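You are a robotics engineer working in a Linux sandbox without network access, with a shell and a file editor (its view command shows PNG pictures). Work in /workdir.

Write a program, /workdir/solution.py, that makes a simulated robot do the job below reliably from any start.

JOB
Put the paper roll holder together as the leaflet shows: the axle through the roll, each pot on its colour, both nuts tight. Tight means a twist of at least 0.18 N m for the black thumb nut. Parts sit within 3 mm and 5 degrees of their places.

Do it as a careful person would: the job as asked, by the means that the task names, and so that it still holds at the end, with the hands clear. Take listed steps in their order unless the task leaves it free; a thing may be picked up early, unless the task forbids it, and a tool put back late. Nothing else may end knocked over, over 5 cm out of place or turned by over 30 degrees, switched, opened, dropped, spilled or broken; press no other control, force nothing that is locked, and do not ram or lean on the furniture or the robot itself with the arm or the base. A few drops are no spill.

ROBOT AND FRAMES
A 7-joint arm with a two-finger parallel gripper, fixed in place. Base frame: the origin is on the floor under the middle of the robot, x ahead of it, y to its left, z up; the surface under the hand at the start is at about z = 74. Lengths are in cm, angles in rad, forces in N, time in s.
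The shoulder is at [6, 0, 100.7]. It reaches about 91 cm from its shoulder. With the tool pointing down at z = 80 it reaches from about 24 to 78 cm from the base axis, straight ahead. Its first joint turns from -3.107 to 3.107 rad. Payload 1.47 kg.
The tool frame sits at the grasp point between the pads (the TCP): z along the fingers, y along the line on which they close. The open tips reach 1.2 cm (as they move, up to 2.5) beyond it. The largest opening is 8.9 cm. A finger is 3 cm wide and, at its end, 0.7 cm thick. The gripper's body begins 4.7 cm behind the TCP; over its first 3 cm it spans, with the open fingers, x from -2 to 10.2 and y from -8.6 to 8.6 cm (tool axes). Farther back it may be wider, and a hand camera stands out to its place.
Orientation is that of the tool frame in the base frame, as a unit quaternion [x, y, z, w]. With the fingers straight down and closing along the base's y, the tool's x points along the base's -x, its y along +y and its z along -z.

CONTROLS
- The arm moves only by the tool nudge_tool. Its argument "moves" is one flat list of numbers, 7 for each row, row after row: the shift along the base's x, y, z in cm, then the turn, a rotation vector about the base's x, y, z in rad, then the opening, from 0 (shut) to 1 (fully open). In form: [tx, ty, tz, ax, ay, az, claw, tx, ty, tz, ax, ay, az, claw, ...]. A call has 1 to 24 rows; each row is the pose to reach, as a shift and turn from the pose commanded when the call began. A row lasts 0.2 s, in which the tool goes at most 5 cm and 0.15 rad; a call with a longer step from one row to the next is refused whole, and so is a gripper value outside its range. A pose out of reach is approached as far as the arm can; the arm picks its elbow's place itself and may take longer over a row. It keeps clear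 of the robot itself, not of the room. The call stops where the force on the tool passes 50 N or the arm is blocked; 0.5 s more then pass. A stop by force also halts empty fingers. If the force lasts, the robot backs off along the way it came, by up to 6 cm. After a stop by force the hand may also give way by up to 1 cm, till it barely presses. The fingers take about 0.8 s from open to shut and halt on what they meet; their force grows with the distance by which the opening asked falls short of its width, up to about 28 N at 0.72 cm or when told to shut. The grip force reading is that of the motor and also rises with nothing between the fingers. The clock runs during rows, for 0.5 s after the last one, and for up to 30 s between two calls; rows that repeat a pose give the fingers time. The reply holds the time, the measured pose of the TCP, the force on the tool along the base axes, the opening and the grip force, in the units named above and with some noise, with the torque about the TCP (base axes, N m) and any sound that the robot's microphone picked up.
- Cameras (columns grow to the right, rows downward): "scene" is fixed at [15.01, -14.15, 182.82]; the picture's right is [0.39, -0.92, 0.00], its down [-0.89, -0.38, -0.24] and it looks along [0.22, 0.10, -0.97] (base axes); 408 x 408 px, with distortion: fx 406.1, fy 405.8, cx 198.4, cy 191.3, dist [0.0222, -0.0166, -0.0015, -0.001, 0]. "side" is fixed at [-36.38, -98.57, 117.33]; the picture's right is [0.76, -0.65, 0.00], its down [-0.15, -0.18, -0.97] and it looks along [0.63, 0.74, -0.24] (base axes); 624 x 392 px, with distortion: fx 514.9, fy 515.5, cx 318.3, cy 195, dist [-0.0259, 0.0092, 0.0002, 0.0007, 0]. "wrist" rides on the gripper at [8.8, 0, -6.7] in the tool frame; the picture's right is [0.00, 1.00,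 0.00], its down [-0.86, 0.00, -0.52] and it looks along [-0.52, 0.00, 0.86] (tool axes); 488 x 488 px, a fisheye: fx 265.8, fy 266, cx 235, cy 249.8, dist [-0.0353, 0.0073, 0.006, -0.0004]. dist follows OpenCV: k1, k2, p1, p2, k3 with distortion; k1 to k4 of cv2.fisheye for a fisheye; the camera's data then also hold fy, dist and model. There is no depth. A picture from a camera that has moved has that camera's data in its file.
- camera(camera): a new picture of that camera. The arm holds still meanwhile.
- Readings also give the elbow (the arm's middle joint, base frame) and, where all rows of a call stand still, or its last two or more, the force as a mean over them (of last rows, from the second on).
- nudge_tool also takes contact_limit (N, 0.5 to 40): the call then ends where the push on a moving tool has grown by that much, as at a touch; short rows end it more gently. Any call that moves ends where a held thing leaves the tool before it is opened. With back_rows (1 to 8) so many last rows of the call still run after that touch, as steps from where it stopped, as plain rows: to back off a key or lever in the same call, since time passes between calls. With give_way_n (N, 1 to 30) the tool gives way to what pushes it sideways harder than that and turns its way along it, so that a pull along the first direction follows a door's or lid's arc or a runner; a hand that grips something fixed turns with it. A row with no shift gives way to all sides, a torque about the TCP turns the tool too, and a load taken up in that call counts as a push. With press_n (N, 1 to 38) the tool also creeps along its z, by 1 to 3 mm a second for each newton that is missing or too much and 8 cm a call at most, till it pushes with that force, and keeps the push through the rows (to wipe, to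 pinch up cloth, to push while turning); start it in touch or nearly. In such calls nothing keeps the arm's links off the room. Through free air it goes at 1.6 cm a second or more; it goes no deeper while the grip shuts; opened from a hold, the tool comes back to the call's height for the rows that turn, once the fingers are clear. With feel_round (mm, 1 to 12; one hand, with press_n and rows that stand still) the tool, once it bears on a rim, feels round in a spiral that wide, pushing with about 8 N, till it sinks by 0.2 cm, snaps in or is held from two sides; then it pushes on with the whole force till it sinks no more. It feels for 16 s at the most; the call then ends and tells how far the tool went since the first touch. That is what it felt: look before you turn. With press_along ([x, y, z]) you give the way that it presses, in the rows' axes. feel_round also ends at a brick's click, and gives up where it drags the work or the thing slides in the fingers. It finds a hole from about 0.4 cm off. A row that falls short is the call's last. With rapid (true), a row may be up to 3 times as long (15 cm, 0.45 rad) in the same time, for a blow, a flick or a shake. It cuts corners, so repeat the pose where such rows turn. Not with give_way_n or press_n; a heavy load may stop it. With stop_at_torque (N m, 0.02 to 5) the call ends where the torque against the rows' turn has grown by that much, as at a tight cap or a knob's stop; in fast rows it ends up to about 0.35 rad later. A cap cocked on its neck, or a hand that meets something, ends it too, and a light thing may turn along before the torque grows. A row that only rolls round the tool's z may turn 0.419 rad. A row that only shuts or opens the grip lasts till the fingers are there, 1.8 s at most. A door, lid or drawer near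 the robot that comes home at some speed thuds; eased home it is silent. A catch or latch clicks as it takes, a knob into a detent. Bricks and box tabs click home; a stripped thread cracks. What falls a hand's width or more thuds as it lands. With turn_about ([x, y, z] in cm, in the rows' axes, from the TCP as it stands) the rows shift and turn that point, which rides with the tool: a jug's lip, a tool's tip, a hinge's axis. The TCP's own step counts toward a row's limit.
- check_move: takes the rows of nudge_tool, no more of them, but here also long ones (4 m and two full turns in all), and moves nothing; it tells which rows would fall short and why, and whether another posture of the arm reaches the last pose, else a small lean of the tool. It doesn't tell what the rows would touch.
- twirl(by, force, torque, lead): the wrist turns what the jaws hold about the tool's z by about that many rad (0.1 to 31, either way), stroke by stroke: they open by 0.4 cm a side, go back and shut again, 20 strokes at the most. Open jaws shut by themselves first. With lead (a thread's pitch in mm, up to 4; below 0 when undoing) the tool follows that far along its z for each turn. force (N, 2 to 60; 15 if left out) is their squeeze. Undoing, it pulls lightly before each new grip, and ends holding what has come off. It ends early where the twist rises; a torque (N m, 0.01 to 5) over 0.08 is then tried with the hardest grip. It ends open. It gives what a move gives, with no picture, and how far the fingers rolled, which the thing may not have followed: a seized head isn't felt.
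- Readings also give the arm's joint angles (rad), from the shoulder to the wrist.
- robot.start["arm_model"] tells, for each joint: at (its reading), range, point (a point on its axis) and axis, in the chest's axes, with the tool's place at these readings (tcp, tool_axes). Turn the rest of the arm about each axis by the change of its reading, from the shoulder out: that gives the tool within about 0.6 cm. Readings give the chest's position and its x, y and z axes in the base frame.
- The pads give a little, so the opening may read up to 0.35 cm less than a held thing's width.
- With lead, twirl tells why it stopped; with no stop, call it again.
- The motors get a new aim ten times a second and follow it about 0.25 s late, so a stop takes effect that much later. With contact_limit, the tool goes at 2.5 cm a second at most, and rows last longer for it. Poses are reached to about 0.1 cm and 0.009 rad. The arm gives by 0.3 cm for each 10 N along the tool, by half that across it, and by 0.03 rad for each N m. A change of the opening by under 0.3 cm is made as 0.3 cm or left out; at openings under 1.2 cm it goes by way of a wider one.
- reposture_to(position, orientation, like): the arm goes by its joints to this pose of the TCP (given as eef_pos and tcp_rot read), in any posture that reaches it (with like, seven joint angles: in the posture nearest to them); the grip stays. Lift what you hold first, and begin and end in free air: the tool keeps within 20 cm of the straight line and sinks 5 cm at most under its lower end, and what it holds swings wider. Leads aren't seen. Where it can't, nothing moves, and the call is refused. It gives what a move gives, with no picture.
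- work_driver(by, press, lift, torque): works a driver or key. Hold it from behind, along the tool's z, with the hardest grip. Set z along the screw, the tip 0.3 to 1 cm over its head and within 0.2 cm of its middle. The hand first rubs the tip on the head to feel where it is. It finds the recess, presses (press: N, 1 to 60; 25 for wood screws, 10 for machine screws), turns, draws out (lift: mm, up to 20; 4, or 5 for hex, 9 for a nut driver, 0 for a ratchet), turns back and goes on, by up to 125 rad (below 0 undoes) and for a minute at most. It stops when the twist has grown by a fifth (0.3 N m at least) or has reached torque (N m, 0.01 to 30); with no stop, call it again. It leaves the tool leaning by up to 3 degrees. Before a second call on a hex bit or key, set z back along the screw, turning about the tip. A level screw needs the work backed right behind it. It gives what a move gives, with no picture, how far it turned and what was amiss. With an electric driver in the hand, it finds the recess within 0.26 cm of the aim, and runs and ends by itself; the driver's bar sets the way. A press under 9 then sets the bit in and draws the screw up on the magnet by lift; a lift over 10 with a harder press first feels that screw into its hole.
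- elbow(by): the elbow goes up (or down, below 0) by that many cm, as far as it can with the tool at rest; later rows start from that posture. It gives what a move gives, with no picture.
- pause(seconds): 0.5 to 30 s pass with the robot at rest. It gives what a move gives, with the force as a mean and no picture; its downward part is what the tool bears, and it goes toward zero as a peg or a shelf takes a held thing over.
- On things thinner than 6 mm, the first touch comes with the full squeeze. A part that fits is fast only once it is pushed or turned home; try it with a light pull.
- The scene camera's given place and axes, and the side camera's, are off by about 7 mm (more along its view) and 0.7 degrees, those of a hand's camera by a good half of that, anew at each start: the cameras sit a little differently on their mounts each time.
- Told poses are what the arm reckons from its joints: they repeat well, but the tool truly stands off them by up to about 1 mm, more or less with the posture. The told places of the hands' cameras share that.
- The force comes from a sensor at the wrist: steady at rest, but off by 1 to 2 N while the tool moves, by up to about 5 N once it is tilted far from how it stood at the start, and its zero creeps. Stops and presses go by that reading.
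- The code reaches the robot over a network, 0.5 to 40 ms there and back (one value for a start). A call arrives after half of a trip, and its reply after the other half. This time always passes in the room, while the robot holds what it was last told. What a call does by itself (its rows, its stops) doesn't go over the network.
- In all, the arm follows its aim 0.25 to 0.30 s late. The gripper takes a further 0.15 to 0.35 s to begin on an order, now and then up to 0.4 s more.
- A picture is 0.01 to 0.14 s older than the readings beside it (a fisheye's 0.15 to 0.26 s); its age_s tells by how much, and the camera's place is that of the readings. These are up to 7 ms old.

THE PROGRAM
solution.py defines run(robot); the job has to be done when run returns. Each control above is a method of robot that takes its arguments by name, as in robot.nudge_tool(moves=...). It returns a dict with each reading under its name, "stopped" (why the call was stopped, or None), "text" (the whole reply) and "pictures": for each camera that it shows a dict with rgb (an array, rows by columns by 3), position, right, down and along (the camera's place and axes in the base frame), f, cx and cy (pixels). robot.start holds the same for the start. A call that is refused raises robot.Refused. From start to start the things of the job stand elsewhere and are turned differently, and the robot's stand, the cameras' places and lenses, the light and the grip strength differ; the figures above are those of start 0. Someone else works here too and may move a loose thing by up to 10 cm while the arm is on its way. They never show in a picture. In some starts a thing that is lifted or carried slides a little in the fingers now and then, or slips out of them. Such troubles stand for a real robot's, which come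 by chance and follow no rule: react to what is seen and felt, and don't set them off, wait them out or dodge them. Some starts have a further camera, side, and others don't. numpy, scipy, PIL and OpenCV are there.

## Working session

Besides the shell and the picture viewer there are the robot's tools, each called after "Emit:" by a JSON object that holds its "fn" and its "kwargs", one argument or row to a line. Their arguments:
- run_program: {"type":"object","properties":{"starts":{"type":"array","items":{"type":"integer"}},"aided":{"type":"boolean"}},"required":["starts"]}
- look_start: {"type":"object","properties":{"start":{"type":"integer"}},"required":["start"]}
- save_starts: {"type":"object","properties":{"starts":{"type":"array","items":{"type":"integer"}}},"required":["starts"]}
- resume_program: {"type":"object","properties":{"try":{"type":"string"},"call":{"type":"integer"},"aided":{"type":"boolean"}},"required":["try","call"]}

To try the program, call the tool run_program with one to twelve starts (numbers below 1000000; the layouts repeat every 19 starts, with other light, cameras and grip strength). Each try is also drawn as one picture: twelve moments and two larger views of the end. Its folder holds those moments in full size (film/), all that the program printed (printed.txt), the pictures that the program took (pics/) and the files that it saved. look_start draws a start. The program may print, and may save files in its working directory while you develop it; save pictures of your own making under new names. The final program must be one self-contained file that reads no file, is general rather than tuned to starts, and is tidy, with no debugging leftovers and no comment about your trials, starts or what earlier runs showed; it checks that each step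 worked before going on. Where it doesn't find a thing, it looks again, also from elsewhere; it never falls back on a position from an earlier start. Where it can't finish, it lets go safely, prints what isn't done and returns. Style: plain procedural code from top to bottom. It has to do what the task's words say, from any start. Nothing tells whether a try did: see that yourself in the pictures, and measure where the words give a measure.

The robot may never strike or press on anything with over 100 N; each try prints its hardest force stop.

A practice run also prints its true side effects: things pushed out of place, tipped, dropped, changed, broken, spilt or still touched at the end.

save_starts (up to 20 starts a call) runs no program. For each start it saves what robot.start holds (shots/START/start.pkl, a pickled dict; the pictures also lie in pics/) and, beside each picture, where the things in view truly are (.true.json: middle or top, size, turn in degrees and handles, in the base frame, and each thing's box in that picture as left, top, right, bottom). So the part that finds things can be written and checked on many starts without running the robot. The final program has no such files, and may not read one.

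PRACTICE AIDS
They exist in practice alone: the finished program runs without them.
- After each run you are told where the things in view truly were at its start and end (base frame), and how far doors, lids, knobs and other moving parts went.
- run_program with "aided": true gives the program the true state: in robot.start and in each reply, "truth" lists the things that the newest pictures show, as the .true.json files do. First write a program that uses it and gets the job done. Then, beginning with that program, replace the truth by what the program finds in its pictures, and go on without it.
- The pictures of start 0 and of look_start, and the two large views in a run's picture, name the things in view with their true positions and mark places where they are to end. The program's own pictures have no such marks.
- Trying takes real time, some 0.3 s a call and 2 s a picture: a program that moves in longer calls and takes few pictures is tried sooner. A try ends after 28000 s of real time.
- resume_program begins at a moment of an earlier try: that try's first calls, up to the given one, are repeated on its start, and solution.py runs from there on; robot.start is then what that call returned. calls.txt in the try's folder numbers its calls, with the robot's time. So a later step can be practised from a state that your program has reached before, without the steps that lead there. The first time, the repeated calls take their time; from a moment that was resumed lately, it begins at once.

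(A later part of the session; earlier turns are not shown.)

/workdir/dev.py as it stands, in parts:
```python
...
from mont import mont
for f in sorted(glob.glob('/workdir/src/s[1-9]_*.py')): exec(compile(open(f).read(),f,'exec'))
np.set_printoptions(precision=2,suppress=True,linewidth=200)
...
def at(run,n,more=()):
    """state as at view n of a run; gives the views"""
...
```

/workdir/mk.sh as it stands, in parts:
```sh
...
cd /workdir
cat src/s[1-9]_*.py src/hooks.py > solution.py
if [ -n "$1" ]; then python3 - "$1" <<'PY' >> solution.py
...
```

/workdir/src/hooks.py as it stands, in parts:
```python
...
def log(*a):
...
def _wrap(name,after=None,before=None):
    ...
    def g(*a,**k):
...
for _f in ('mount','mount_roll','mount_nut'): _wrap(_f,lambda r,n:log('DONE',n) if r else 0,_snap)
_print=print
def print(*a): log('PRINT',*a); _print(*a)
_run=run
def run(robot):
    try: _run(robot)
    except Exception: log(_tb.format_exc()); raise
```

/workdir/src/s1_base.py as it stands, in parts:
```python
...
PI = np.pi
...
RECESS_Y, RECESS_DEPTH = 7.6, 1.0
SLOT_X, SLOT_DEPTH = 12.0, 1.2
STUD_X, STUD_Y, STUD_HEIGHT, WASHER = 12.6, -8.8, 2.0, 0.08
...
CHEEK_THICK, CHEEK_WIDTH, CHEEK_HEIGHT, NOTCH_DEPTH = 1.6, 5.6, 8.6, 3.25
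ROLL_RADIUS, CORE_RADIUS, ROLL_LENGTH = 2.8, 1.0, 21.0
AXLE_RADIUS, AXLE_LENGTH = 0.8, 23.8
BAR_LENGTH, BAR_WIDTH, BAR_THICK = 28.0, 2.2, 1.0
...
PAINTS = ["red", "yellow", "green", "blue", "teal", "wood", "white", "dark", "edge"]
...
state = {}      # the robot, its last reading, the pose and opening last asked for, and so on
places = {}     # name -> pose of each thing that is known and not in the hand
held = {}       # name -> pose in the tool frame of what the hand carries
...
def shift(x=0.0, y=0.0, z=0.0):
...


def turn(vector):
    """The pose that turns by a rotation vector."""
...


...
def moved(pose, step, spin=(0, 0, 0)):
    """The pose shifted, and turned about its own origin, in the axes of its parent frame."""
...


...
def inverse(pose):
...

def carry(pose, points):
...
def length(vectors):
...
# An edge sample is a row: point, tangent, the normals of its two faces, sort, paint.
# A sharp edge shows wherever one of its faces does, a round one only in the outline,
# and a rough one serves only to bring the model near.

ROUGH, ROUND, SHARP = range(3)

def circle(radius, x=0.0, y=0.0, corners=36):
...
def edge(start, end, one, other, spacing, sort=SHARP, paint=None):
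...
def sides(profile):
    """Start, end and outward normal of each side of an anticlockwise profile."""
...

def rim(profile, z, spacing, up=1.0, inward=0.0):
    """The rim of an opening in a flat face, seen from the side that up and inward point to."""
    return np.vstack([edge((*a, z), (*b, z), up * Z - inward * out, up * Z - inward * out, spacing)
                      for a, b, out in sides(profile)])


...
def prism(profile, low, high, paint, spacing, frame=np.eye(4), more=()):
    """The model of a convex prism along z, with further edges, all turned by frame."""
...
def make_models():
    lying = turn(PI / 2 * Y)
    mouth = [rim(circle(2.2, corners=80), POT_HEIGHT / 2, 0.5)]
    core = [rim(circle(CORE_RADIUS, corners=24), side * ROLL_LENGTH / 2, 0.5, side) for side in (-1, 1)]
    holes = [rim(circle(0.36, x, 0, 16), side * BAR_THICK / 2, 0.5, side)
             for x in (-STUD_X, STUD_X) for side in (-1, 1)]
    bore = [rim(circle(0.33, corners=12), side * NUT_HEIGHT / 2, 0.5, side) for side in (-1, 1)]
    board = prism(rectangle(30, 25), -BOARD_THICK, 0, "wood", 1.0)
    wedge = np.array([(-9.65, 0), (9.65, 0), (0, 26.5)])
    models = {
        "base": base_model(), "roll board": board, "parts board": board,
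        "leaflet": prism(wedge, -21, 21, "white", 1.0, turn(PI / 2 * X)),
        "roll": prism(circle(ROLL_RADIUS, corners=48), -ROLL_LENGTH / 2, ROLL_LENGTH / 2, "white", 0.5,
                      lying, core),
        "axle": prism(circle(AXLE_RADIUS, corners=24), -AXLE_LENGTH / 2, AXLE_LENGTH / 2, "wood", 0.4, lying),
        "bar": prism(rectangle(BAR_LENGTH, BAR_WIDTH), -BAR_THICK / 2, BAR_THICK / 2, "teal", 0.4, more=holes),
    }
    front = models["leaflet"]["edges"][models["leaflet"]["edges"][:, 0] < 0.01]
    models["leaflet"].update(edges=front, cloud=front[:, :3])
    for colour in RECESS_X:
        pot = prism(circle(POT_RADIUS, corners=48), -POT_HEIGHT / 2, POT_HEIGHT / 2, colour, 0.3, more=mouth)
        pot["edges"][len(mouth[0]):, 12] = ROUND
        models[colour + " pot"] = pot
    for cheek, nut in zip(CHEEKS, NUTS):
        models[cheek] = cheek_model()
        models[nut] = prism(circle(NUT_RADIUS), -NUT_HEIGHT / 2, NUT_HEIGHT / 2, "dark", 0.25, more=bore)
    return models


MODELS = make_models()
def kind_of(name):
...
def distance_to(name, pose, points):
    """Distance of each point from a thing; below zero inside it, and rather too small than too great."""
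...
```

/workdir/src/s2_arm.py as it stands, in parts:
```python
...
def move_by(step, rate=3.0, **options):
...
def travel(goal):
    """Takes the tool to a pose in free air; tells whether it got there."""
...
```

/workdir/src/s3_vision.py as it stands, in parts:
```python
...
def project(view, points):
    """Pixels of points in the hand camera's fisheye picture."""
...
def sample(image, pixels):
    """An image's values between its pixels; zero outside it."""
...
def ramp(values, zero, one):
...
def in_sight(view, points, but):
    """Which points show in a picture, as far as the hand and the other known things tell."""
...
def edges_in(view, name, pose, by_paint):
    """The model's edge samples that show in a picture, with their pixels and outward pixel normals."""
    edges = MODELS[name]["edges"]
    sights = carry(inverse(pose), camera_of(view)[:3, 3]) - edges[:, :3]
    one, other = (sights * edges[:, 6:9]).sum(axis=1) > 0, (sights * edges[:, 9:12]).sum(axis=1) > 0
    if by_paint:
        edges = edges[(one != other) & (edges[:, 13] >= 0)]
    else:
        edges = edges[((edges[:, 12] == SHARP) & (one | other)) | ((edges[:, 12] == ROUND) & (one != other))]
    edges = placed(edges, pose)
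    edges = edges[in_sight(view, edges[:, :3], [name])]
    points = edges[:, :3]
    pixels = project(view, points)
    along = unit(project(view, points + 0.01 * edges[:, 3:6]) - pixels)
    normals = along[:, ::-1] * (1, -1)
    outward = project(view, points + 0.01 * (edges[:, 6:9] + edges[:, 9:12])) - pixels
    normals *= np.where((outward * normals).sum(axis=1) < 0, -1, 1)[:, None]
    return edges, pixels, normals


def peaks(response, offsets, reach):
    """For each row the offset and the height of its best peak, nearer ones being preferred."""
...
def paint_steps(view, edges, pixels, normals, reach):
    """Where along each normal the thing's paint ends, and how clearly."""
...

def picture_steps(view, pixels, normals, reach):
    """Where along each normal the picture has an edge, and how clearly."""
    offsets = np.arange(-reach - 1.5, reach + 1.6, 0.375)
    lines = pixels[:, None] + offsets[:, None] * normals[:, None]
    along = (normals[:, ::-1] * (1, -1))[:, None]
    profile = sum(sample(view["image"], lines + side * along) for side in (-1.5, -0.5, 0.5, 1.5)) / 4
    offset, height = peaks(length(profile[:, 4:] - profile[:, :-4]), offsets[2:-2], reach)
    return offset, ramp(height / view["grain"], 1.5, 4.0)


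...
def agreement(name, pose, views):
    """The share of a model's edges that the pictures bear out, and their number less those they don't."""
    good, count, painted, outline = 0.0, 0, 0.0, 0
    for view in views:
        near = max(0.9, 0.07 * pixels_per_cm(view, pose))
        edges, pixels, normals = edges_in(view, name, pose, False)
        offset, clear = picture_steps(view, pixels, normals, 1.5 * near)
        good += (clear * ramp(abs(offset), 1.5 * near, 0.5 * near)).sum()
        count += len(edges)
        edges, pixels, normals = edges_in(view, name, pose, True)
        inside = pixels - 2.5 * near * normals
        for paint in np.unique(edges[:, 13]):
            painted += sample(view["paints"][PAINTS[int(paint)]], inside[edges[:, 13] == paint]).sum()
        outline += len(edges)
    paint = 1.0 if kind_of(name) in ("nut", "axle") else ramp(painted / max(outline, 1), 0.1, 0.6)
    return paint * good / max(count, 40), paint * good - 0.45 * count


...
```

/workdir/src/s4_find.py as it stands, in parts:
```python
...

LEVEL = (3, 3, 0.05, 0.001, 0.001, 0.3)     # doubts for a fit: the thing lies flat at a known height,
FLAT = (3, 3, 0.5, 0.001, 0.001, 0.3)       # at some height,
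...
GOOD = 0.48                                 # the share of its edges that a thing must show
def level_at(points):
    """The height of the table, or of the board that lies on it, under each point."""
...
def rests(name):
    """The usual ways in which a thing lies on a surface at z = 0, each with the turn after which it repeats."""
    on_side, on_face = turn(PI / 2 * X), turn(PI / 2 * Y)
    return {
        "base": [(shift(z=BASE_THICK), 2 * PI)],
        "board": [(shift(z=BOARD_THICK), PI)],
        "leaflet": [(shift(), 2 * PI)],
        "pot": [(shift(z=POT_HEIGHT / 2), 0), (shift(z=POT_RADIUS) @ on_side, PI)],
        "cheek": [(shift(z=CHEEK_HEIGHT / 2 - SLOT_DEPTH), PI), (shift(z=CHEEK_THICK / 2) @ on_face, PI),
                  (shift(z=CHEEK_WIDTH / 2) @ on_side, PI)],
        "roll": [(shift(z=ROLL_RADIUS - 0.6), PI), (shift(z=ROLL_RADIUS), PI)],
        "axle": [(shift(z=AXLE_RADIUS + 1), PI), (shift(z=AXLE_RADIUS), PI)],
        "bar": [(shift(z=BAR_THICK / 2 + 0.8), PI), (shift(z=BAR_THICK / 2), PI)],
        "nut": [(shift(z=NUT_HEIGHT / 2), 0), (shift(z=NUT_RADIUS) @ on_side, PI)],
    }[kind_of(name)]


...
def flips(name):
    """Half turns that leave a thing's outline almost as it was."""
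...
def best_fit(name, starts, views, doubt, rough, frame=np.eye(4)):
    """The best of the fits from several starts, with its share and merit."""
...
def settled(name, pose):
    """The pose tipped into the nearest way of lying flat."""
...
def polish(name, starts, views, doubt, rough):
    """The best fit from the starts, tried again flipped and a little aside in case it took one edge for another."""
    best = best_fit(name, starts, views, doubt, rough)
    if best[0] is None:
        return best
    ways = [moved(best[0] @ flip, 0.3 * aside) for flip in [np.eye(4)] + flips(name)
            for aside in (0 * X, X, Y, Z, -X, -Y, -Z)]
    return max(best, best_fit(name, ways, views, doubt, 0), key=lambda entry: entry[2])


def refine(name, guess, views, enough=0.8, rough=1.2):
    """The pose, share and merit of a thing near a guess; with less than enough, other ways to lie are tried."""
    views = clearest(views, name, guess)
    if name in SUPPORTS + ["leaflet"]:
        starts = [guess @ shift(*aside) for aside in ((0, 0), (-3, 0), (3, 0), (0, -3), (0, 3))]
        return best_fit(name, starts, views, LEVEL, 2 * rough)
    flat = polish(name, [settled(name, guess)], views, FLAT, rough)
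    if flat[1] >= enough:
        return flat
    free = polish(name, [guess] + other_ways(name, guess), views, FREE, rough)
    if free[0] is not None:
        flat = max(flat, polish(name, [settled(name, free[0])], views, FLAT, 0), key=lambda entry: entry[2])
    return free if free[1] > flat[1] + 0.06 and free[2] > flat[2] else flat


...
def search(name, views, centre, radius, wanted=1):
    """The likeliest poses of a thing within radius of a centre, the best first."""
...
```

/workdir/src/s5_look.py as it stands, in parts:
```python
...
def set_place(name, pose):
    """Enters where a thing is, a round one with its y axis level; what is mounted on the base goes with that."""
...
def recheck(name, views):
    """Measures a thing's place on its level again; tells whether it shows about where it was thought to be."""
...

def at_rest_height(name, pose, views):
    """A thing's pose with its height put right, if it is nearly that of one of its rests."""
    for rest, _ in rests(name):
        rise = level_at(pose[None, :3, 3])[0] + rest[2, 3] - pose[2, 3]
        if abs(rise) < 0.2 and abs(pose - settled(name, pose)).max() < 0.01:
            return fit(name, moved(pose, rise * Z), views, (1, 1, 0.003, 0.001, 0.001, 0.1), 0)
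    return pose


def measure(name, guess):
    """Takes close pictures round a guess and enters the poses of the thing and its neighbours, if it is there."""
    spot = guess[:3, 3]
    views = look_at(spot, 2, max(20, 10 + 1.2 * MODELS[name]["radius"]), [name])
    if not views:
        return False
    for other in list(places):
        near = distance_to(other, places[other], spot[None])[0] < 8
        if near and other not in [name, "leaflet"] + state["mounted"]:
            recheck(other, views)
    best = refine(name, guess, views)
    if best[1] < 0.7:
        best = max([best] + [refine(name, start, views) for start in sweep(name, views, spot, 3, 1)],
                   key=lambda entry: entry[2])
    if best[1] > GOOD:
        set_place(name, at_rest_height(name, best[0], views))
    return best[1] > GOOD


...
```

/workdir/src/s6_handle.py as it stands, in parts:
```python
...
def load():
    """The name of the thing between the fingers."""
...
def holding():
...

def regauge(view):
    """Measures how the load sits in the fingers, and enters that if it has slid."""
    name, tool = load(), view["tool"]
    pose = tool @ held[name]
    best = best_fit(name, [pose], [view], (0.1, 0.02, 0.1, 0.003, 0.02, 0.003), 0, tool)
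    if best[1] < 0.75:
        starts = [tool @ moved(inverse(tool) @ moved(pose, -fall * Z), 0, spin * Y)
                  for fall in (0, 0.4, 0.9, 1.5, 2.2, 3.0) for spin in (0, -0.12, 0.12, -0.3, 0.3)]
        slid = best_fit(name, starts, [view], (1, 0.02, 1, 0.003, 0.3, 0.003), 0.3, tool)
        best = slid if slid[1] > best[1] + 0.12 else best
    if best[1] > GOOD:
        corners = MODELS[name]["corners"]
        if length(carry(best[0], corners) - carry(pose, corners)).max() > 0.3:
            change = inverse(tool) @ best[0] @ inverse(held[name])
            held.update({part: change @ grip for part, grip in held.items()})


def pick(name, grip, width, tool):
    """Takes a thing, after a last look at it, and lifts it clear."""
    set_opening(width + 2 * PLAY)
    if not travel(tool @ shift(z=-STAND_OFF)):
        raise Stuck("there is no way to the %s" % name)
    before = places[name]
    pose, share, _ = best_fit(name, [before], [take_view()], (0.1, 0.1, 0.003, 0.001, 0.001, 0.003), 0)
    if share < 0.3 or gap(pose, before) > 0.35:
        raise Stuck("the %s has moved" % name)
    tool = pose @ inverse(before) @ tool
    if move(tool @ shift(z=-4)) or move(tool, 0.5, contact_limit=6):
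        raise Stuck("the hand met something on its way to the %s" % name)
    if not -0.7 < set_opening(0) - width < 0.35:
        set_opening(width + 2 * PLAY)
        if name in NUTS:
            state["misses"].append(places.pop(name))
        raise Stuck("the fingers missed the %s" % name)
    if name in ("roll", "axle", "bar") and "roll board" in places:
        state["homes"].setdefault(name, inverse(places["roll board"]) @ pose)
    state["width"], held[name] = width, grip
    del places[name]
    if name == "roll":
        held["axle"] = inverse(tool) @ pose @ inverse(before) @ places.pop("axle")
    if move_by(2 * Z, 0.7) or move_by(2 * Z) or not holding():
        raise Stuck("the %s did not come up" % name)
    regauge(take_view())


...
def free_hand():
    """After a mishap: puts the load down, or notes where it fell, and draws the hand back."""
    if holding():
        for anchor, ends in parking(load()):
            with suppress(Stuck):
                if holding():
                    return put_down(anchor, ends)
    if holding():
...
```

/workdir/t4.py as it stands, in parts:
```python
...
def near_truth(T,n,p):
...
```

View /workdir/v/a.png

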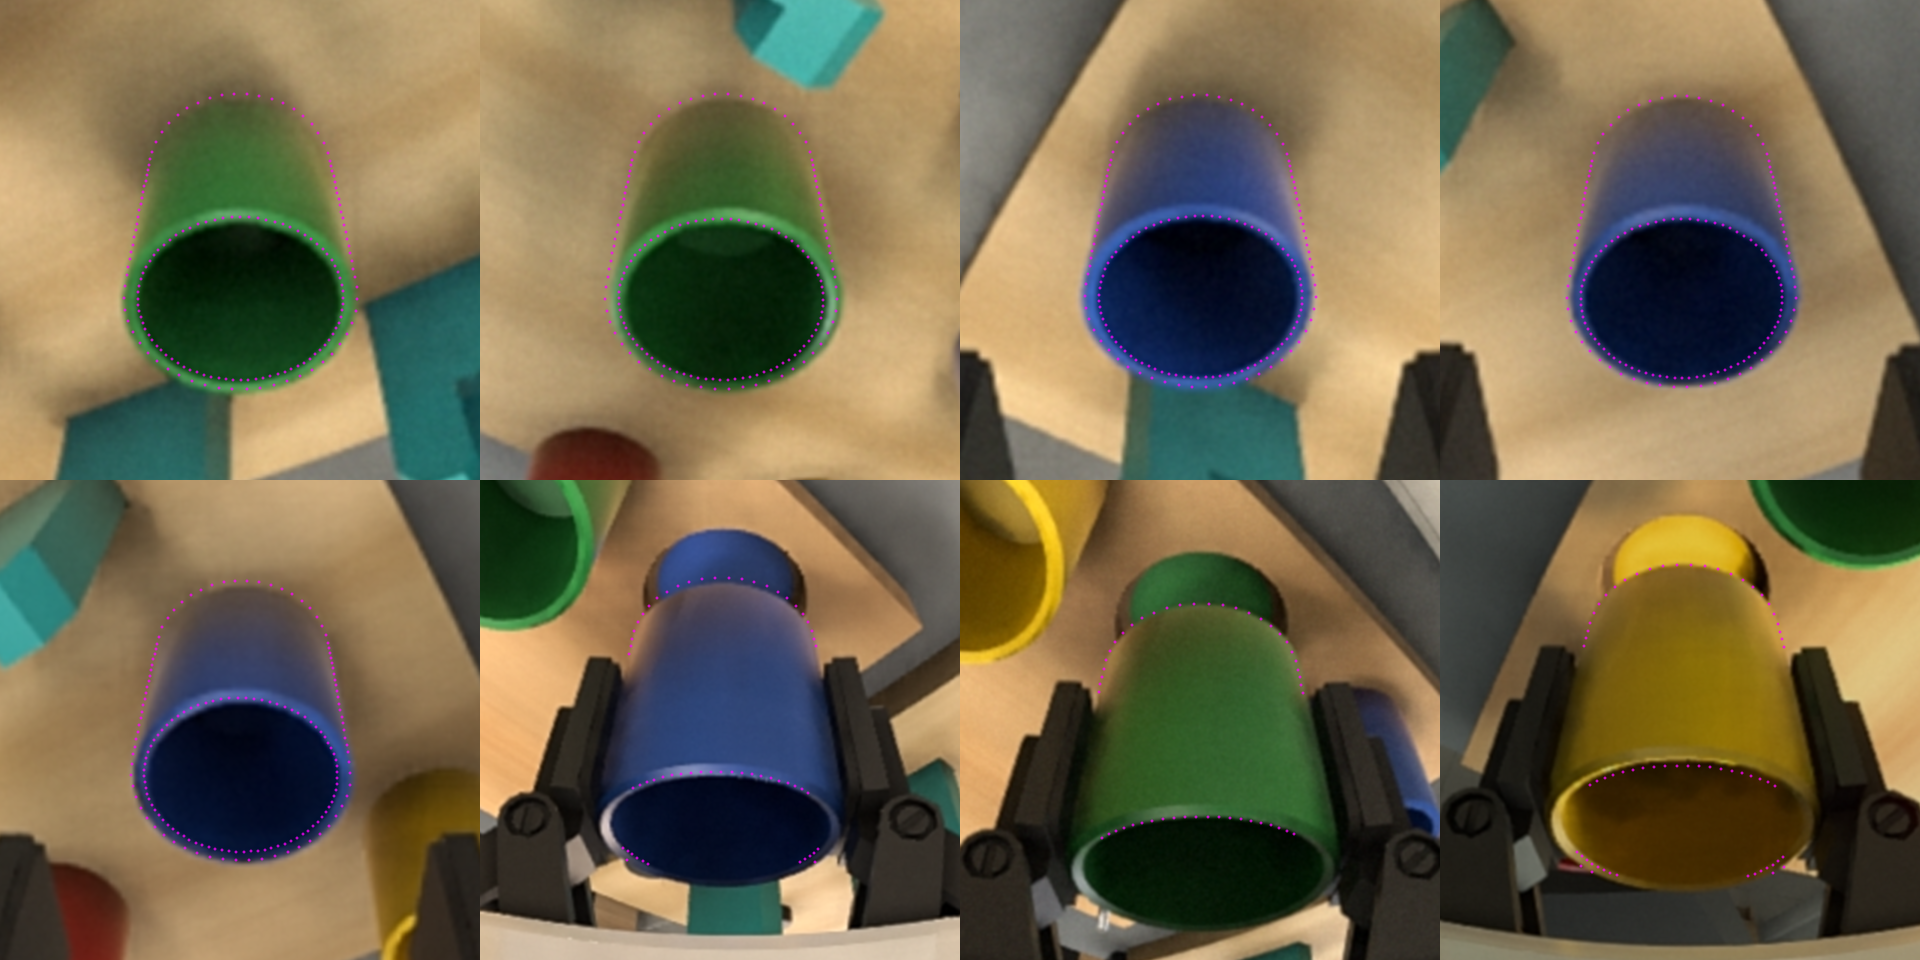

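```bash
cd /workdir; export OMP_NUM_THREADS=1; python3 - <<'EOF'
def sub(f,*pairs):
    s=open('/workdir/src/'+f).read()
    for a,b in pairs:
        assert s.count(a)==1,(f,a,s.count(a))
        s=s.replace(a,b)
    open('/workdir/src/'+f,'w').write(s)
open('/workdir/ed.py','w').write('''def sub(f,*pairs):
    s=open('/workdir/src/'+f).read()
    for a,b in pairs:
        assert s.count(a)==1,(f,a,s.count(a))
        s=s.replace(a,b)
    open('/workdir/src/'+f,'w').write(s)
''')
sub('s1_base.py',
('''# A sharp edge shows wherever one of its faces does, a round one only in the outline,
# and a rough one serves only to bring the model near.

ROUGH, ROUND, SHARP = range(3)''','''# A sharp edge shows wherever one of its faces does, a round one only in the outline,
# and a rough one serves only to bring the model near. A mouth is sharp and darker inside.

ROUGH, ROUND, SHARP, MOUTH = range(4)'''),
('''def rim(profile, z, spacing, up=1.0, inward=0.0):
    """The rim of an opening in a flat face, seen from the side that up and inward point to."""
    return np.vstack([edge((*a, z), (*b, z), up * Z - inward * out, up * Z - inward * out, spacing)
                      for a, b, out in sides(profile)])''','''def rim(profile, z, spacing, up=1.0, inward=0.0, sort=SHARP):
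    """The rim of an opening in a flat face, seen from the side that up and inward point to."""
    return np.vstack([edge((*a, z), (*b, z), up * Z - inward * out, up * Z - inward * out, spacing, sort)
                      for a, b, out in sides(profile)])'''),
('''POT_HEIGHT / 2, 0.5)]''','''POT_HEIGHT / 2, 0.5, sort=MOUTH)]'''),
('''core = [rim(circle(CORE_RADIUS, corners=24), side * ROLL_LENGTH / 2, 0.5, side) for side in (-1, 1)]''',
 '''core = [rim(circle(CORE_RADIUS)[::side], side * ROLL_LENGTH / 2, 0.5, side, sort=MOUTH) for side in (-1, 1)]'''),
('''prism(circle(AXLE_RADIUS, corners=24), -AXLE_LENGTH / 2, AXLE_LENGTH / 2, "wood", 0.4, lying),''',
 '''prism(circle(AXLE_RADIUS, corners=24), -shank, shank, "wood", 0.4, lying),'''),
('''    lying = turn(PI / 2 * Y)
''','''    lying, shank = turn(PI / 2 * Y), AXLE_LENGTH / 2 - AXLE_CHAMFER
'''),
('AXLE_RADIUS, AXLE_LENGTH = 0.8, 23.8','AXLE_RADIUS, AXLE_LENGTH, AXLE_CHAMFER = 0.8, 23.8, 0.12'),
('SLOT_X, SLOT_DEPTH = 12.0, 1.2','SLOT_X, SLOT_DEPTH, BOARD_SLOT_DEPTH = 12.0, 1.47, 1.2'))
sub('s3_vision.py',
('((edges[:, 12] == SHARP) & (one | other))','((edges[:, 12] >= SHARP) & (one | other))'),
('''    normals *= np.where((outward * normals).sum(axis=1) < 0, -1, 1)[:, None]
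''','''    normals *= np.where(((outward * normals).sum(axis=1) < 0) | (edges[:, 12] == MOUTH), -1, 1)[:, None]
'''),
('def picture_steps(view, pixels, normals, reach):','def picture_steps(view, edges, pixels, normals, reach):'),
('''    offset, height = peaks(length(profile[:, 4:] - profile[:, :-4]), offsets[2:-2], reach)
''','''    steps = profile[:, 4:] - profile[:, :-4]
    steps[edges[:, 12] == MOUTH] = steps[edges[:, 12] == MOUTH].clip(0)
    offset, height = peaks(length(steps), offsets[2:-2], reach)
'''),
('''    if by_paint:
        offset, clear = paint_steps(view, edges, pixels, normals, reach)
    else:
        offset, clear = picture_steps(view, pixels, normals, reach)
''','''    offset, clear = (paint_steps if by_paint else picture_steps)(view, edges, pixels, normals, reach)
'''),
('''    good, count, painted, outline = 0.0, 0, 0.0, 0
''','''    cloud = MODELS[name]["cloud"]
    inside = carry(pose, 0.7 * cloud[::len(cloud) // 40 + 1] + 0.3 * cloud.mean(axis=0))
    good, count, painted = 0.0, 0, [0.0]
'''),
('''picture_steps(view, pixels, normals, 1.5 * near)''','''picture_steps(view, edges, pixels, normals, 1.5 * near)'''),
('''        edges, pixels, normals = edges_in(view, name, pose, True)
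        inside = pixels - 2.5 * near * normals
        for paint in np.unique(edges[:, 13]):
            painted += sample(view["paints"][PAINTS[int(paint)]], inside[edges[:, 13] == paint]).sum()
        outline += len(edges)
    paint = 1.0 if kind_of(name) in ("nut", "axle") else ramp(painted / max(outline, 1), 0.1, 0.6)
''','''        if kind_of(name) not in ("nut", "axle", "roll"):
            pixels = project(view, inside[in_sight(view, inside, [name])])
            painted += list(sample(view["paints"][MODELS[name]["paint"]], pixels))
    paint = 1.0 if kind_of(name) in ("nut", "axle", "roll") else ramp(np.mean(painted), 0.1, 0.55)
'''))
sub('s4_find.py',
('CHEEK_HEIGHT / 2 - SLOT_DEPTH), PI), (shift(z=CHEEK_THICK / 2) @ on_face, PI),\n                  (shift','CHEEK_HEIGHT / 2 - BOARD_SLOT_DEPTH), PI),\n                  (shift(z=CHEEK_THICK / 2) @ on_face, PI), (shift'),
('''    ways = [moved(best[0] @ flip, 0.3 * aside) for flip in [np.eye(4)] + flips(name)
            for aside in (0 * X, X, Y, Z, -X, -Y, -Z)]
    return max(best, best_fit(name, ways, views, doubt, 0), key=lambda entry: entry[2])
''','''    asides = [0 * X, X, Y, -X, -Y] + ([] if doubt == LEVEL else [Z, -Z])
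    ways = [moved(best[0] @ flip, 0.3 * aside) for flip in [np.eye(4)] + flips(name) for aside in asides]
    return max(best, best_fit(name, ways, views, doubt, 0), key=lambda entry: entry[2])


def rather(plain, other, margin=0.06):
    """The plainer of two fits, unless the other is clearly better."""
    return other if other[1] > plain[1] + margin and other[2] > plain[2] else plain


def flat_fit(name, guess, views, rough):
    """The best fit of a thing lying flat, at the height of one of its rests if that does about as well."""
    flat = polish(name, [settled(name, guess)], views, FLAT, rough)
    if flat[0] is None:
        return flat
    corners, starts = MODELS[name]["corners"], []
    for rest, _ in rests(name):
        rise = level_at(flat[0][None, :3, 3])[0] + rest[2, 3] - flat[0][2, 3]
        if abs(rise) < 0.6 and abs(np.ptp(corners @ rest[2, :3]) - np.ptp(corners @ flat[0][2, :3])) < 0.2:
            starts.append(moved(flat[0], rise * Z))
    return rather(polish(name, starts, views, LEVEL, 0), flat, 0.1)
'''),
('''    flat = polish(name, [settled(name, guess)], views, FLAT, rough)
    if flat[1] >= enough:''','''    flat = flat_fit(name, guess, views, rough)
    if flat[1] >= enough:'''),
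('''polish(name, [settled(name, free[0])], views, FLAT, 0), key=lambda entry: entry[2])
    return free if free[1] > flat[1] + 0.06 and free[2] > flat[2] else flat''','''flat_fit(name, free[0], views, 0), key=lambda entry: entry[2])
    return rather(flat, free)'''))
s=open('/workdir/src/s5_look.py').read()
a=s.index('def at_rest_height'); b=s.index('def measure')
s=s[:a]+s[b:]
s=s.replace('set_place(name, at_rest_height(name, best[0], views))','set_place(name, best[0])')
open('/workdir/src/s5_look.py','w').write(s)
s=open('/workdir/src/s6_handle.py').read()
a=s.index('def regauge'); b=s.index('def pick')
s=s[:a]+'''def regauge(view):
    """Looks whether the load has slid in the fingers, and if so enters how it sits now."""
    name, tool = load(), view["tool"]
    pose, corners = tool @ held[name], MODELS[name]["corners"]
    starts = [moved(pose, 0.15 * tool[:3, :3] @ aside) for aside in (0 * X, X, Z, -X, -Z)]
    same = best_fit(name, starts, [view], (0.1, 0.03, 0.1, 0.003, 0.015, 0.003), 0, tool)
    if same[1] < 0.75:
        starts = [tool @ moved(inverse(tool) @ moved(pose, -fall * Z), 0, spin * Y)
                  for fall in np.arange(0, 3, 0.35) for spin in np.arange(-3, 4) * 0.11]
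        slid = best_fit(name, starts, [view], (1, 0.03, 1, 0.003, 0.3, 0.003), 0.3, tool)
        if rather(same, slid, 0.25) is slid and slid[1] > GOOD:
            if length(carry(slid[0], corners) - carry(pose, corners)).max() > 0.45:
                change = inverse(tool) @ slid[0] @ inverse(held[name])
                held.update({part: change @ grip for part, grip in held.items()})
    return same, locals().get("slid")


'''+s[b:]
open('/workdir/src/s6_handle.py','w').write(s)
EOF
cat > t11.py <<'EOF'
# replays measures and regauges of logged runs
from t4 import *
import re
def tpos(v,n,p):
    t=near_truth(v['truth'] or [],n,p); return np.array(t['centre']) if t else np.full(3,np.nan)
what=sys.argv[1]; kinds=sys.argv[2].split(',')
for run in sys.argv[3:]:
    last=[]; cnt={}
    for l in open(f'runs/{run}/log.txt'):
        m=re.match(r'   \. \d+ view v(\d+)',l)
        if m: last.append(int(m.group(1))); continue
        m=re.search(r'\] measure (.*?) (True|False) (\S+) \[(.*?)\]',l)
        if m and 'm' in what and kind_of(m.group(1)) in kinds:
            n=m.group(1); cnt[n]=cnt.get(n,0)+1
            if cnt[n]>6: continue
            V=at(run,last[-1],last[-2:-1]); g=places.get(n,shift(*map(float,m.group(4).split()))); t0=time.time()
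            for o in list(places):
                if o not in [n,'leaflet']+state['mounted'] and distance_to(o,places[o],g[None,:3,3])[0]<8: recheck(o,V)
            r=refine(n,g,V)
            print(run,last[-1],'%-12s'%n,'was',m.group(3),np.array(list(map(float,m.group(4).split())))-tpos(V[1],n,g),'now %.2f'%r[1],*((r[0][:3,3]-tpos(V[1],n,r[0]),'tilt%.0f'%np.degrees(np.arccos(r[0][2,2].clip(-1,1)))) if r[0] is not None else ()),'%.1fs'%(time.time()-t0),flush=True)
        m=re.search(r'\]  regauge (.*?) \[',l)
        if m and 'r' in what and kind_of(m.group(1)) in kinds:
            n=m.group(1); cnt['r'+n]=cnt.get('r'+n,0)+1
            if cnt['r'+n]>6: continue
            v=at(run,last[-1]); before=held[n].copy(); same,slid=regauge(v); e=lambda p:(p[:3,3]-tpos(v,n,p))@v['tool'][:3,:3]
            print(run,last[-1],'held %-12s'%n,e(v['tool']@before),'same %.2f'%same[1],e(same[0]),*(('slid %.2f'%slid[1],e(slid[0])) if slid else ()),'CHANGED' if abs(held[n]-before).max()>1e-6 else '',flush=True)
EOF
(python3 t11.py m pot,axle,cheek 015_start22 015_start28 > o1.txt 2>&1 &  python3 t11.py r pot,axle,cheek 015_start22 015_start29 > o2.txt 2>&1; wait); cut -c5- o1.txt o2.txt
```

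```text
start22 13 green pot    was 0.49 [ 0.19  0.27 -0.3 ] now 0.75 [0.11 0.05 0.04] tilt0 3.2s
start22 16 red pot      was 0.83 [0.03 0.05 0.  ] now 0.82 [0.03 0.05 0.02] tilt0 1.1s
start22 21 red pot      was 0.71 [0.05 0.12 0.04] now 0.71 [0.05 0.12 0.05] tilt0 2.2s
start22 23 yellow pot   was 0.81 [0.08 0.08 0.  ] now 0.80 [0.08 0.06 0.09] tilt0 2.8s
start22 28 yellow pot   was 0.88 [0.05 0.07 0.07] now 0.88 [0.05 0.07 0.07] tilt0 0.6s
start22 30 blue pot     was 0.54 [-0.07  0.27 -0.3 ] now 0.73 [0.06 0.03 0.04] tilt0 2.8s
start22 35 blue pot     was 0.48 [-0.04  0.01 -0.04] now 0.54 [-0.16 -0.29 -0.18] tilt180 1.9s
start22 40 blue pot     was 0.70 [0.03 0.03 0.03] now 0.73 [0.03 0.03 0.04] tilt0 1.9s
start22 42 green pot    was 0.04 [ 6.89  0.27 -0.3 ] now 0.00 [6.84 0.3  0.  ] tilt180 2.4s
start22 47 green pot    was 0.62 [ 0.1  -0.01  0.  ] now 0.76 [ 0.11 -0.01 -0.  ] tilt0 2.7s
start22 53 green pot    was 0.72 [0.14 0.05 0.07] now 0.73 [0.13 0.04 0.08] tilt0 1.9s
start22 55 second cheek was 0.88 [0.13 0.08 0.  ] now 0.89 [0.13 0.08 0.02] tilt0 1.6s
start22 60 second cheek was 0.81 [ 0.03  0.06 -0.04] now 0.93 [0.02 0.08 0.05] tilt0 1.6s
start22 62 first cheek  was 0.84 [0.12 0.09 0.  ] now 0.83 [0.12 0.1  0.01] tilt0 1.5s
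start22 67 first cheek  was 0.91 [ 0.13  0.05 -0.04] now 0.91 [0.11 0.08 0.05] tilt0 1.5s
start22 71 axle         was 0.76 [ 0.32  0.14 -0.03] now 0.76 [0.15 0.14 0.09] tilt3 1.7s
start22 90 axle         was 0.75 [0.3  0.17 0.2 ] now 0.74 [-0.05  0.16  0.12] tilt2 1.7s
start22 108 axle         was 0.59 [ -7.12 -47.28  76.77] now 0.45 [ -8.87 -48.43  79.97] tilt54 1.1s
start22 112 axle         was 0.56 [ -6.99 -47.26  76.77] now 0.61 [ -7.1  -47.23  76.6 ] tilt4 1.7s
start22 116 axle         was 0.58 [ -7.   -47.25  76.77] now 0.58 [ -7.11 -47.21  76.61] tilt0 1.7s
start22 120 axle         was 0.55 [ -6.98 -47.26  76.77] now 0.59 [ -7.1  -47.21  76.61] tilt2 1.6s
start28 13 green pot    was 0.55 [-0.03 -0.04 -0.04] now 0.79 [-0.05 -0.04  0.04] tilt0 2.6s
start28 18 green pot    was 0.65 [ 0.02 -0.06  0.06] now 0.74 [ 0.02 -0.06  0.06] tilt0 1.9s
start28 20 blue pot     was 0.55 [ 0.03 -0.11 -0.04] now 0.79 [ 0.02 -0.11  0.02] tilt0 2.7s
start28 26 blue pot     was 0.71 [-0.01 -0.01  0.06] now 0.73 [-0.01 -0.01  0.06] tilt0 1.9s
start28 28 yellow pot   was 0.82 [-0.04 -0.04 -0.04] now 0.82 [-0.03 -0.04  0.08] tilt0 0.8s
start28 33 yellow pot   was 0.87 [ 0.02 -0.08  0.03] now 0.87 [ 0.02 -0.08  0.03] tilt0 0.5s
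start28 35 red pot      was 0.80 [ 0.06 -0.1  -0.03] now 0.80 [ 0.05 -0.1   0.03] tilt0 0.8s
start28 40 red pot      was 0.83 [-0.05 -0.13  0.01] now 0.83 [-0.05 -0.13  0.01] tilt0 0.5s
start28 42 first cheek  was 0.87 [-0.03 -0.06 -0.04] now 0.87 [-0.05 -0.04  0.05] tilt0 1.5s
start28 47 first cheek  was 0.84 [-0.06 -0.12 -0.05] now 0.94 [-0.06 -0.1   0.04] tilt0 1.6s
start28 49 second cheek was 0.87 [-0.05 -0.08 -0.03] now 0.87 [-0.05 -0.07  0.  ] tilt0 1.4s
start28 54 second cheek was 0.91 [ 0.02 -0.09 -0.06] now 0.89 [ 0.01 -0.05  0.07] tilt0 1.5s
start28 59 second cheek was 0.92 [ 0.   -0.05  0.24] now 0.91 [ 0.01 -0.06  0.06] tilt0 1.5s
start28 63 axle         was 0.82 [ 0.25 -0.07 -0.03] now 0.83 [ 0.14 -0.04  0.08] tilt0 0.7s
start28 82 axle         was 0.81 [ 0.13 -0.05 -0.03] now 0.80 [-0.11  0.    0.09] tilt0 0.7s
start28 101 axle         was 0.82 [0.22 0.   0.23] now 0.79 [-0.13  0.    0.15] tilt0 1.6s
start28 120 axle         was 0.80 [ 0.2  -0.06 -0.03] now 0.79 [-0.06 -0.01  0.1 ] tilt0 1.6s
start28 139 axle         was 0.83 [ 0.2  -0.03 -0.02] now 0.83 [0.05 0.01 0.09] tilt0 0.7s
start28 158 axle         was 0.81 [ 0.14 -0.08 -0.02] now 0.82 [ 0.02 -0.05  0.05] tilt0 0.7s
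start22 18 held red pot      [ 0.01  0.04 -0.07] same 0.95 [-0.14  0.02 -0.04] 
start22 19 held red pot      [-0.01  0.   -0.01] same 0.95 [-0.07  0.03  0.05] 
start22 25 held yellow pot   [ 0.01 -0.03 -0.02] same 0.98 [-0.07 -0.04  0.05] 
start22 26 held yellow pot   [-0.04  0.08 -0.04] same 0.95 [-0.01  0.1   0.  ] 
start22 32 held blue pot     [-0.34  0.01  0.27] same 0.92 [-0.25 -0.    0.15] 
start22 33 held blue pot     [-0.3   0.08  0.28] same 0.96 [-0.15  0.07  0.16] 
start22 37 held blue pot     [ 0.05  0.06 -0.12] same 0.96 [ 0.03  0.08 -0.01] 
start22 38 held blue pot     [ 0.01 -0.03 -0.15] same 0.97 [-0.01 -0.04 -0.01] 
start22 49 held green pot    [-0.02 -0.01  0.05] same 0.94 [-0.1  -0.06  0.  ] 
start22 50 held green pot    [-0.01 -0.04  0.03] same 0.96 [ 0.05 -0.01 -0.04] 
start22 51 held green pot    [-0.09  0.07  0.34] same 0.73 [-0.28  0.08  0.37] slid 0.98 [-0.02  0.08 -0.03] 
start22 57 held second cheek [0.03 0.04 0.05] same 0.78 [-0.03  0.01  0.02] 
start22 58 held second cheek [ 0.02  0.03 -0.02] same 0.81 [-0.02 -0.02 -0.03] 
start22 64 held first cheek  [-0.14 -0.01 -0.01] same 0.83 [-0.18  0.04 -0.02] 
start22 65 held first cheek  [0.05 0.01 0.06] same 0.81 [-0.03 -0.04  0.17] 
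start22 73 held axle         [ 0.2  -0.05  0.18] same 0.83 [ 0.14 -0.06  0.01] 
start22 74 held axle         [ 0.19 -0.03  0.16] same 0.97 [ 0.17 -0.02  0.28] 
start22 77 held axle         [0.16 0.01 0.1 ] same 0.98 [0.02 0.   0.09] 
start22 80 held axle         [0.2  0.01 0.2 ] same 0.99 [0.15 0.01 0.19] 
start22 83 held axle         [0.23 0.   0.11] same 0.96 [0.18 0.01 0.23] 
start22 86 held axle         [ 0.17 -0.05  0.11] same 0.93 [ 0.03 -0.07  0.07] 
start29 15 held green pot    [-0.16  0.01  0.01] same 0.94 [-0.22  0.04 -0.  ] 
start29 16 held green pot    [-0.14 -0.03  0.05] same 0.95 [-0.17 -0.04  0.06] 
start29 22 held blue pot     [-0.06 -0.04  0.01] same 0.98 [-0.16 -0.02  0.05] 
start29 23 held blue pot     [-0.16 -0.03 -0.08] same 0.88 [-0.26 -0.02 -0.04] 
start29 29 held red pot      [-0.18  0.02  0.04] same 0.99 [-0.26  0.05  0.04] 
start29 30 held red pot      [-0.14 -0.02  0.02] same 0.99 [-0.13 -0.04 -0.02] 
start29 36 held yellow pot   [-0.19 -0.06 -0.01] same 0.94 [-0.21 -0.05  0.04] 
start29 37 held yellow pot   [-0.15 -0.06 -0.02] same 0.96 [-0.15 -0.05  0.04] 
start29 43 held second cheek [-0.16  0.02  0.06] same 0.93 [-0.18 -0.    0.05] 
start29 44 held second cheek [-0.23 -0.    0.03] same 0.96 [-0.25 -0.04  0.1 ] 
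start29 48 held second cheek [-0.08  0.01  0.02] same 0.94 [-0.06 -0.04 -0.07] 
start29 49 held second cheek [-0.07 -0.    0.02] same 0.95 [-0.06 -0.05 -0.07] 
start29 53 held second cheek [-0.02 -0.02  0.08] same 0.95 [-0.06 -0.06  0.05] 
start29 54 held second cheek [-0.01 -0.04  0.08] same 0.97 [-0.01 -0.07 -0.01] 
start29 60 held first cheek  [-0.15  0.03  0.07] same 0.95 [-0.25  0.04  0.07] 
start29 61 held first cheek  [-0.16  0.01  0.01] same 0.87 [-0.18  0.07  0.09] 
start29 69 held axle         [ 0.08 -0.02  0.1 ] same 0.96 [0.08 0.   0.11] 
start29 70 held axle         [-0.01 -0.    0.05] same 0.99 [-0.01  0.    0.04] 
start29 73 held axle         [0.07 0.04 0.1 ] same 0.99 [0.07 0.07 0.12] 
start29 76 held axle         [0.03 0.01 0.04] same 0.98 [0.02 0.02 0.02] 
start29 79 held axle         [0.04 0.01 0.12] same 0.98 [0.04 0.02 0.11] 
start29 82 held axle         [-0.02  0.01  0.04] same 0.96 [-0.02  0.06 -0.03] 
```

```bash
cd /workdir; export OMP_NUM_THREADS=1; python3 - <<'EOF'
from ed import sub
sub('s4_find.py',
('LEVEL = (3, 3, 0.05, 0.001','LEVEL = (3, 3, 0.01, 0.001'),
('''    asides = [0 * X, X, Y, -X, -Y] + ([] if doubt == LEVEL else [Z, -Z])
    ways = [moved(best[0] @ flip, 0.3 * aside) for flip in [np.eye(4)] + flips(name) for aside in asides]
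''','''    changes = [way * size * np.eye(6)[index] for index, size in enumerate((0.3, 0.3, 0.3, 0.2, 0.2))
               for way in (-1, 1) if doubt[index] > size]
    ways = [moved(best[0] @ flip, change[:3], change[3:])
            for flip in [np.eye(4)] + flips(name) for change in [np.zeros(6)] + changes]
'''),
('''    if free[0] is not None:
        flat = max(flat, flat_fit(name, free[0], views, 0), key=lambda entry: entry[2])
    return rather(flat, free)''','''    if free[0] is None:
        return flat
    flat = max(flat, flat_fit(name, free[0], views, 0), key=lambda entry: entry[2])
    return rather(flat, free, 0.06 if abs(free[0] - settled(name, free[0])).max() > 0.12 else 0.2)'''),
('''    return rather(polish(name, starts, views, LEVEL, 0), flat, 0.1)''','''    return rather(polish(name, starts, views, LEVEL, 0), flat, 0.12)'''))
sub('s6_handle.py',
('if same[1] < 0.75:','if same[1] < 0.8:'),('rather(same, slid, 0.25)','rather(same, slid, 0.2)'),
('''    state["width"], held[name] = width, grip
''','''    state["width"], state["origin"], held[name] = width, tool, grip
'''),
('''    if holding():
        move_by(-30 * Z, 0.5, contact_limit=4)
''','''    if holding():
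        travel(moved(state["origin"], 4 * Z))
        move_by(-30 * Z, 0.5, contact_limit=4)
'''))
sub('s6_handle.py',('''    return same, locals().get("slid")
''',''''''))
sub('s4_find.py',('''def rather(plain, other, margin=0.06):''','''def rather(plain, other, margin):'''))
sub('hooks.py',('''_print=print
def print(*a): log('PRINT',*a); _print(*a)''','''_print=print
class Abort(Exception): pass
def print(*a):
    log('PRINT',*a); _print(*a)
    if a[0]=='Setback:':
        _T[str(a[1])]=_T.get(str(a[1]),0)+1
        if _T[str(a[1])]>=3 or sum(_T.values())>=7: raise Abort()
def _limit(n):
    _T2[n]=_T2.get(n,0)+1
    if _T2[n]>7 or state['reading']['time']>LIMIT: raise Abort()
_T2={}; LIMIT=1400
for _f in ('mount','mount_roll','mount_nut'): _wrap(_f,None,_limit)
_wrap('rather',lambda r,a,b,m:log('  slid? %.2f %.2f'%(a[1],b[1])) if m==0.2 and held and sys._getframe(2).f_code.co_name=='regauge' else 0)
import sys'''),
('''    except Exception: log(''','''    except Abort: log('ABORT'); _print('ABORT')
    except Exception: log('''))
EOF
sed -i 's/same,slid=regauge(v);/R=[]; import dev; o=dev.best_fit; dev.best_fit=lambda *a:(R.append(o(*a)),R[-1])[1]; regauge(v); dev.best_fit=o; same,slid=(R+[None])[:2];/' t11.py
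(python3 t11.py m pot,axle 015_start22 > o1.txt 2>&1; python3 t5.py nut 21 22 24 27 30 31 33 36 >> o1.txt 2>&1 &  python3 t5.py pot 21 24 25 30 31 36 37 > o2.txt 2>&1; wait); sleep 20; cut -c1-110 o1.txt o2.txt
```

```text
015_start22 13 green pot    was 0.49 [ 0.19  0.27 -0.3 ] now 0.72 [0.11 0.05 0.02] tilt0 2.7s
015_start22 16 red pot      was 0.83 [0.03 0.05 0.  ] now 0.80 [0.03 0.05 0.01] tilt0 0.9s
015_start22 21 red pot      was 0.71 [0.05 0.12 0.04] now 0.71 [0.05 0.12 0.05] tilt0 1.9s
015_start22 23 yellow pot   was 0.81 [0.08 0.08 0.  ] now 0.72 [0.08 0.08 0.02] tilt0 2.5s
015_start22 28 yellow pot   was 0.88 [0.05 0.07 0.07] now 0.88 [0.05 0.07 0.07] tilt0 0.5s
015_start22 30 blue pot     was 0.54 [-0.07  0.27 -0.3 ] now 0.69 [0.06 0.04 0.01] tilt0 2.6s
015_start22 35 blue pot     was 0.48 [-0.04  0.01 -0.04] now 0.54 [-0.16 -0.29 -0.18] tilt180 2.0s
015_start22 40 blue pot     was 0.70 [0.03 0.03 0.03] now 0.73 [0.03 0.03 0.04] tilt0 2.0s
015_start22 42 green pot    was 0.04 [ 6.89  0.27 -0.3 ] now 0.00 [6.84 0.3  0.  ] tilt180 2.7s
015_start22 47 green pot    was 0.62 [ 0.1  -0.01  0.  ] now 0.76 [ 0.11 -0.01 -0.  ] tilt0 2.6s
015_start22 53 green pot    was 0.72 [0.14 0.05 0.07] now 0.73 [0.13 0.04 0.08] tilt0 2.0s
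015_start22 71 axle         was 0.76 [ 0.32  0.14 -0.03] now 0.71 [ 0.15  0.13 -0.02] tilt3 1.6s
015_start22 90 axle         was 0.75 [0.3  0.17 0.2 ] now 0.64 [-0.06  0.14 -0.02] tilt0 1.6s
015_start22 108 axle         was 0.59 [ -7.12 -47.28  76.77] now 0.45 [ -8.87 -48.43  79.97] tilt54 1.1s
015_start22 112 axle         was 0.56 [ -6.99 -47.26  76.77] now 0.62 [ -7.11 -47.24  76.6 ] tilt4 1.3s
015_start22 116 axle         was 0.58 [ -7.   -47.25  76.77] now 0.59 [ -7.12 -47.24  76.62] tilt2 1.4s
015_start22 120 axle         was 0.55 [ -6.98 -47.26  76.77] now 0.59 [ -7.1  -47.22  76.58] tilt2 1.4s
21 first nut    e0.07 t0/0 y-5/-73 0.77 [0.   0.02 0.06] 1.3s
21 second nut   e0.10 t0/0 y-85/-78 0.73 [ 0.07 -0.02  0.06] 1.3s
22 first nut    e0.16 t113/59 y92/53 0.53 [ 0.15  0.05 -0.01] 1.3s
22 second nut   e0.16 t0/0 y5/-46 0.82 [0.12 0.04 0.1 ] 1.3s
24 first nut    e0.05 t0/0 y-51/-54 0.81 [-0.04 -0.03 -0.  ] 1.1s
24 second nut   e0.09 t0/180 y-11/-31 0.77 [-0.08 -0.03 -0.04] 1.2s
27 first nut    e0.28 t59/57 y-47/177 0.70 [ 0.15  0.22 -0.08] 1.2s
27 second nut   e0.12 t90/90 y78/76 0.56 [ 0.01  0.08 -0.1 ] 1.1s
30 first nut    e0.08 t0/0 y0/150 0.79 [ 0.08 -0.01  0.03] 1.3s
30 second nut   e0.09 t0/180 y6/19 0.74 [ 0.08  0.02 -0.02] 1.2s
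31 first nut    e0.05 t0/0 y135/139 0.79 [0.01 0.03 0.04] 1.3s
31 second nut   e0.14 t90/90 y50/-132 0.73 [-0.03  0.11  0.09] 1.4s
33 first nut    e0.16 t90/90 y-1/-2 0.64 [-0.13  0.06 -0.09] 1.2s
33 second nut   e0.07 t0/0 y-116/-150 0.76 [-0.06 -0.04 -0.  ] 1.4s
36 first nut    e0.06 t0/0 y58/59 0.71 [-0.02  0.05 -0.01] 1.3s
36 second nut   e0.81 t90/90 y72/-13 0.38 [-0.31  0.74 -0.12] 1.2s
21 green pot    e0.10 t90/90 y45/45 0.70 [-0.09  0.03 -0.03] 2.6s
21 red pot      e0.06 t0/0 y45/62 0.63 [-0.03 -0.04  0.03] 2.4s
21 blue pot     e0.06 t0/0 y5/169 0.71 [-0.02  0.05  0.03] 2.3s
21 yellow pot   e0.05 t0/0 y-38/-34 0.71 [ 0.02 -0.03  0.04] 2.4s
24 green pot    e0.12 t0/0 y22/26 0.78 [-0.11  0.05 -0.04] 2.4s
24 red pot      e0.11 t0/0 y90/95 0.86 [-0.1  -0.02 -0.04] 0.7s
24 blue pot     e0.11 t0/0 y45/46 0.86 [-0.09 -0.03 -0.04] 0.7s
24 yellow pot   e0.09 t0/0 y-84/-85 0.90 [-0.04 -0.07 -0.05] 0.7s
25 green pot    e0.07 t0/0 y123/134 0.73 [-0.06  0.02 -0.04] 2.4s
25 red pot      e0.08 t0/0 y165/165 0.70 [-0.06 -0.03 -0.03] 2.5s
25 blue pot     e0.05 t90/90 y94/-86 0.87 [-0.01 -0.03  0.03] 2.3s
25 yellow pot   e0.10 t90/90 y54/-126 0.63 [-0.01 -0.07 -0.06] 2.3s
30 green pot    e0.08 t0/0 y-5/117 0.65 [ 0.07  0.03 -0.02] 2.4s
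30 red pot      e0.12 t90/91 y37/-143 0.68 [ 0.09 -0.03 -0.07] 2.4s
30 blue pot     e0.12 t90/90 y124/-56 0.77 [0.11 0.03 0.04] 2.4s
30 yellow pot   e0.11 t26/25 y122/-132 0.82 [ 0.07 -0.03  0.08] 1.9s
31 green pot    e0.11 t0/0 y-37/-30 0.73 [-0.06  0.09  0.01] 2.3s
31 red pot      e0.09 t0/0 y3/-8 0.83 [-0.08  0.05  0.01] 2.3s
31 blue pot     e0.21 t27/26 y-4/151 0.77 [-0.1   0.02  0.18] 2.3s
31 yellow pot   e0.05 t90/90 y130/130 0.83 [ 0.03  0.   -0.05] 2.0s
36 green pot    e0.11 t0/0 y-11/177 0.55 [ 0.02  0.09 -0.06] 2.4s
36 red pot      e0.13 t90/90 y50/50 0.70 [-0.02  0.07 -0.1 ] 2.3s
36 blue pot     e0.07 t0/0 y6/16 0.69 [ 0.01  0.05 -0.06] 2.3s
36 yellow pot   e0.09 t0/0 y-3/73 0.83 [ 0.07  0.01 -0.05] 2.3s
37 green pot    e0.08 t0/0 y-65/-65 0.81 [-0.02  0.06 -0.04] 2.3s
37 red pot      e0.16 t90/90 y54/55 0.73 [-0.03  0.12 -0.1 ] 2.3s
37 blue pot     e0.09 t0/0 y149/152 0.87 [-0.05  0.06 -0.04] 0.6s
37 yellow pot   e0.12 t90/90 y49/-131 0.86 [ 0.02  0.07 -0.09] 2.4s
```

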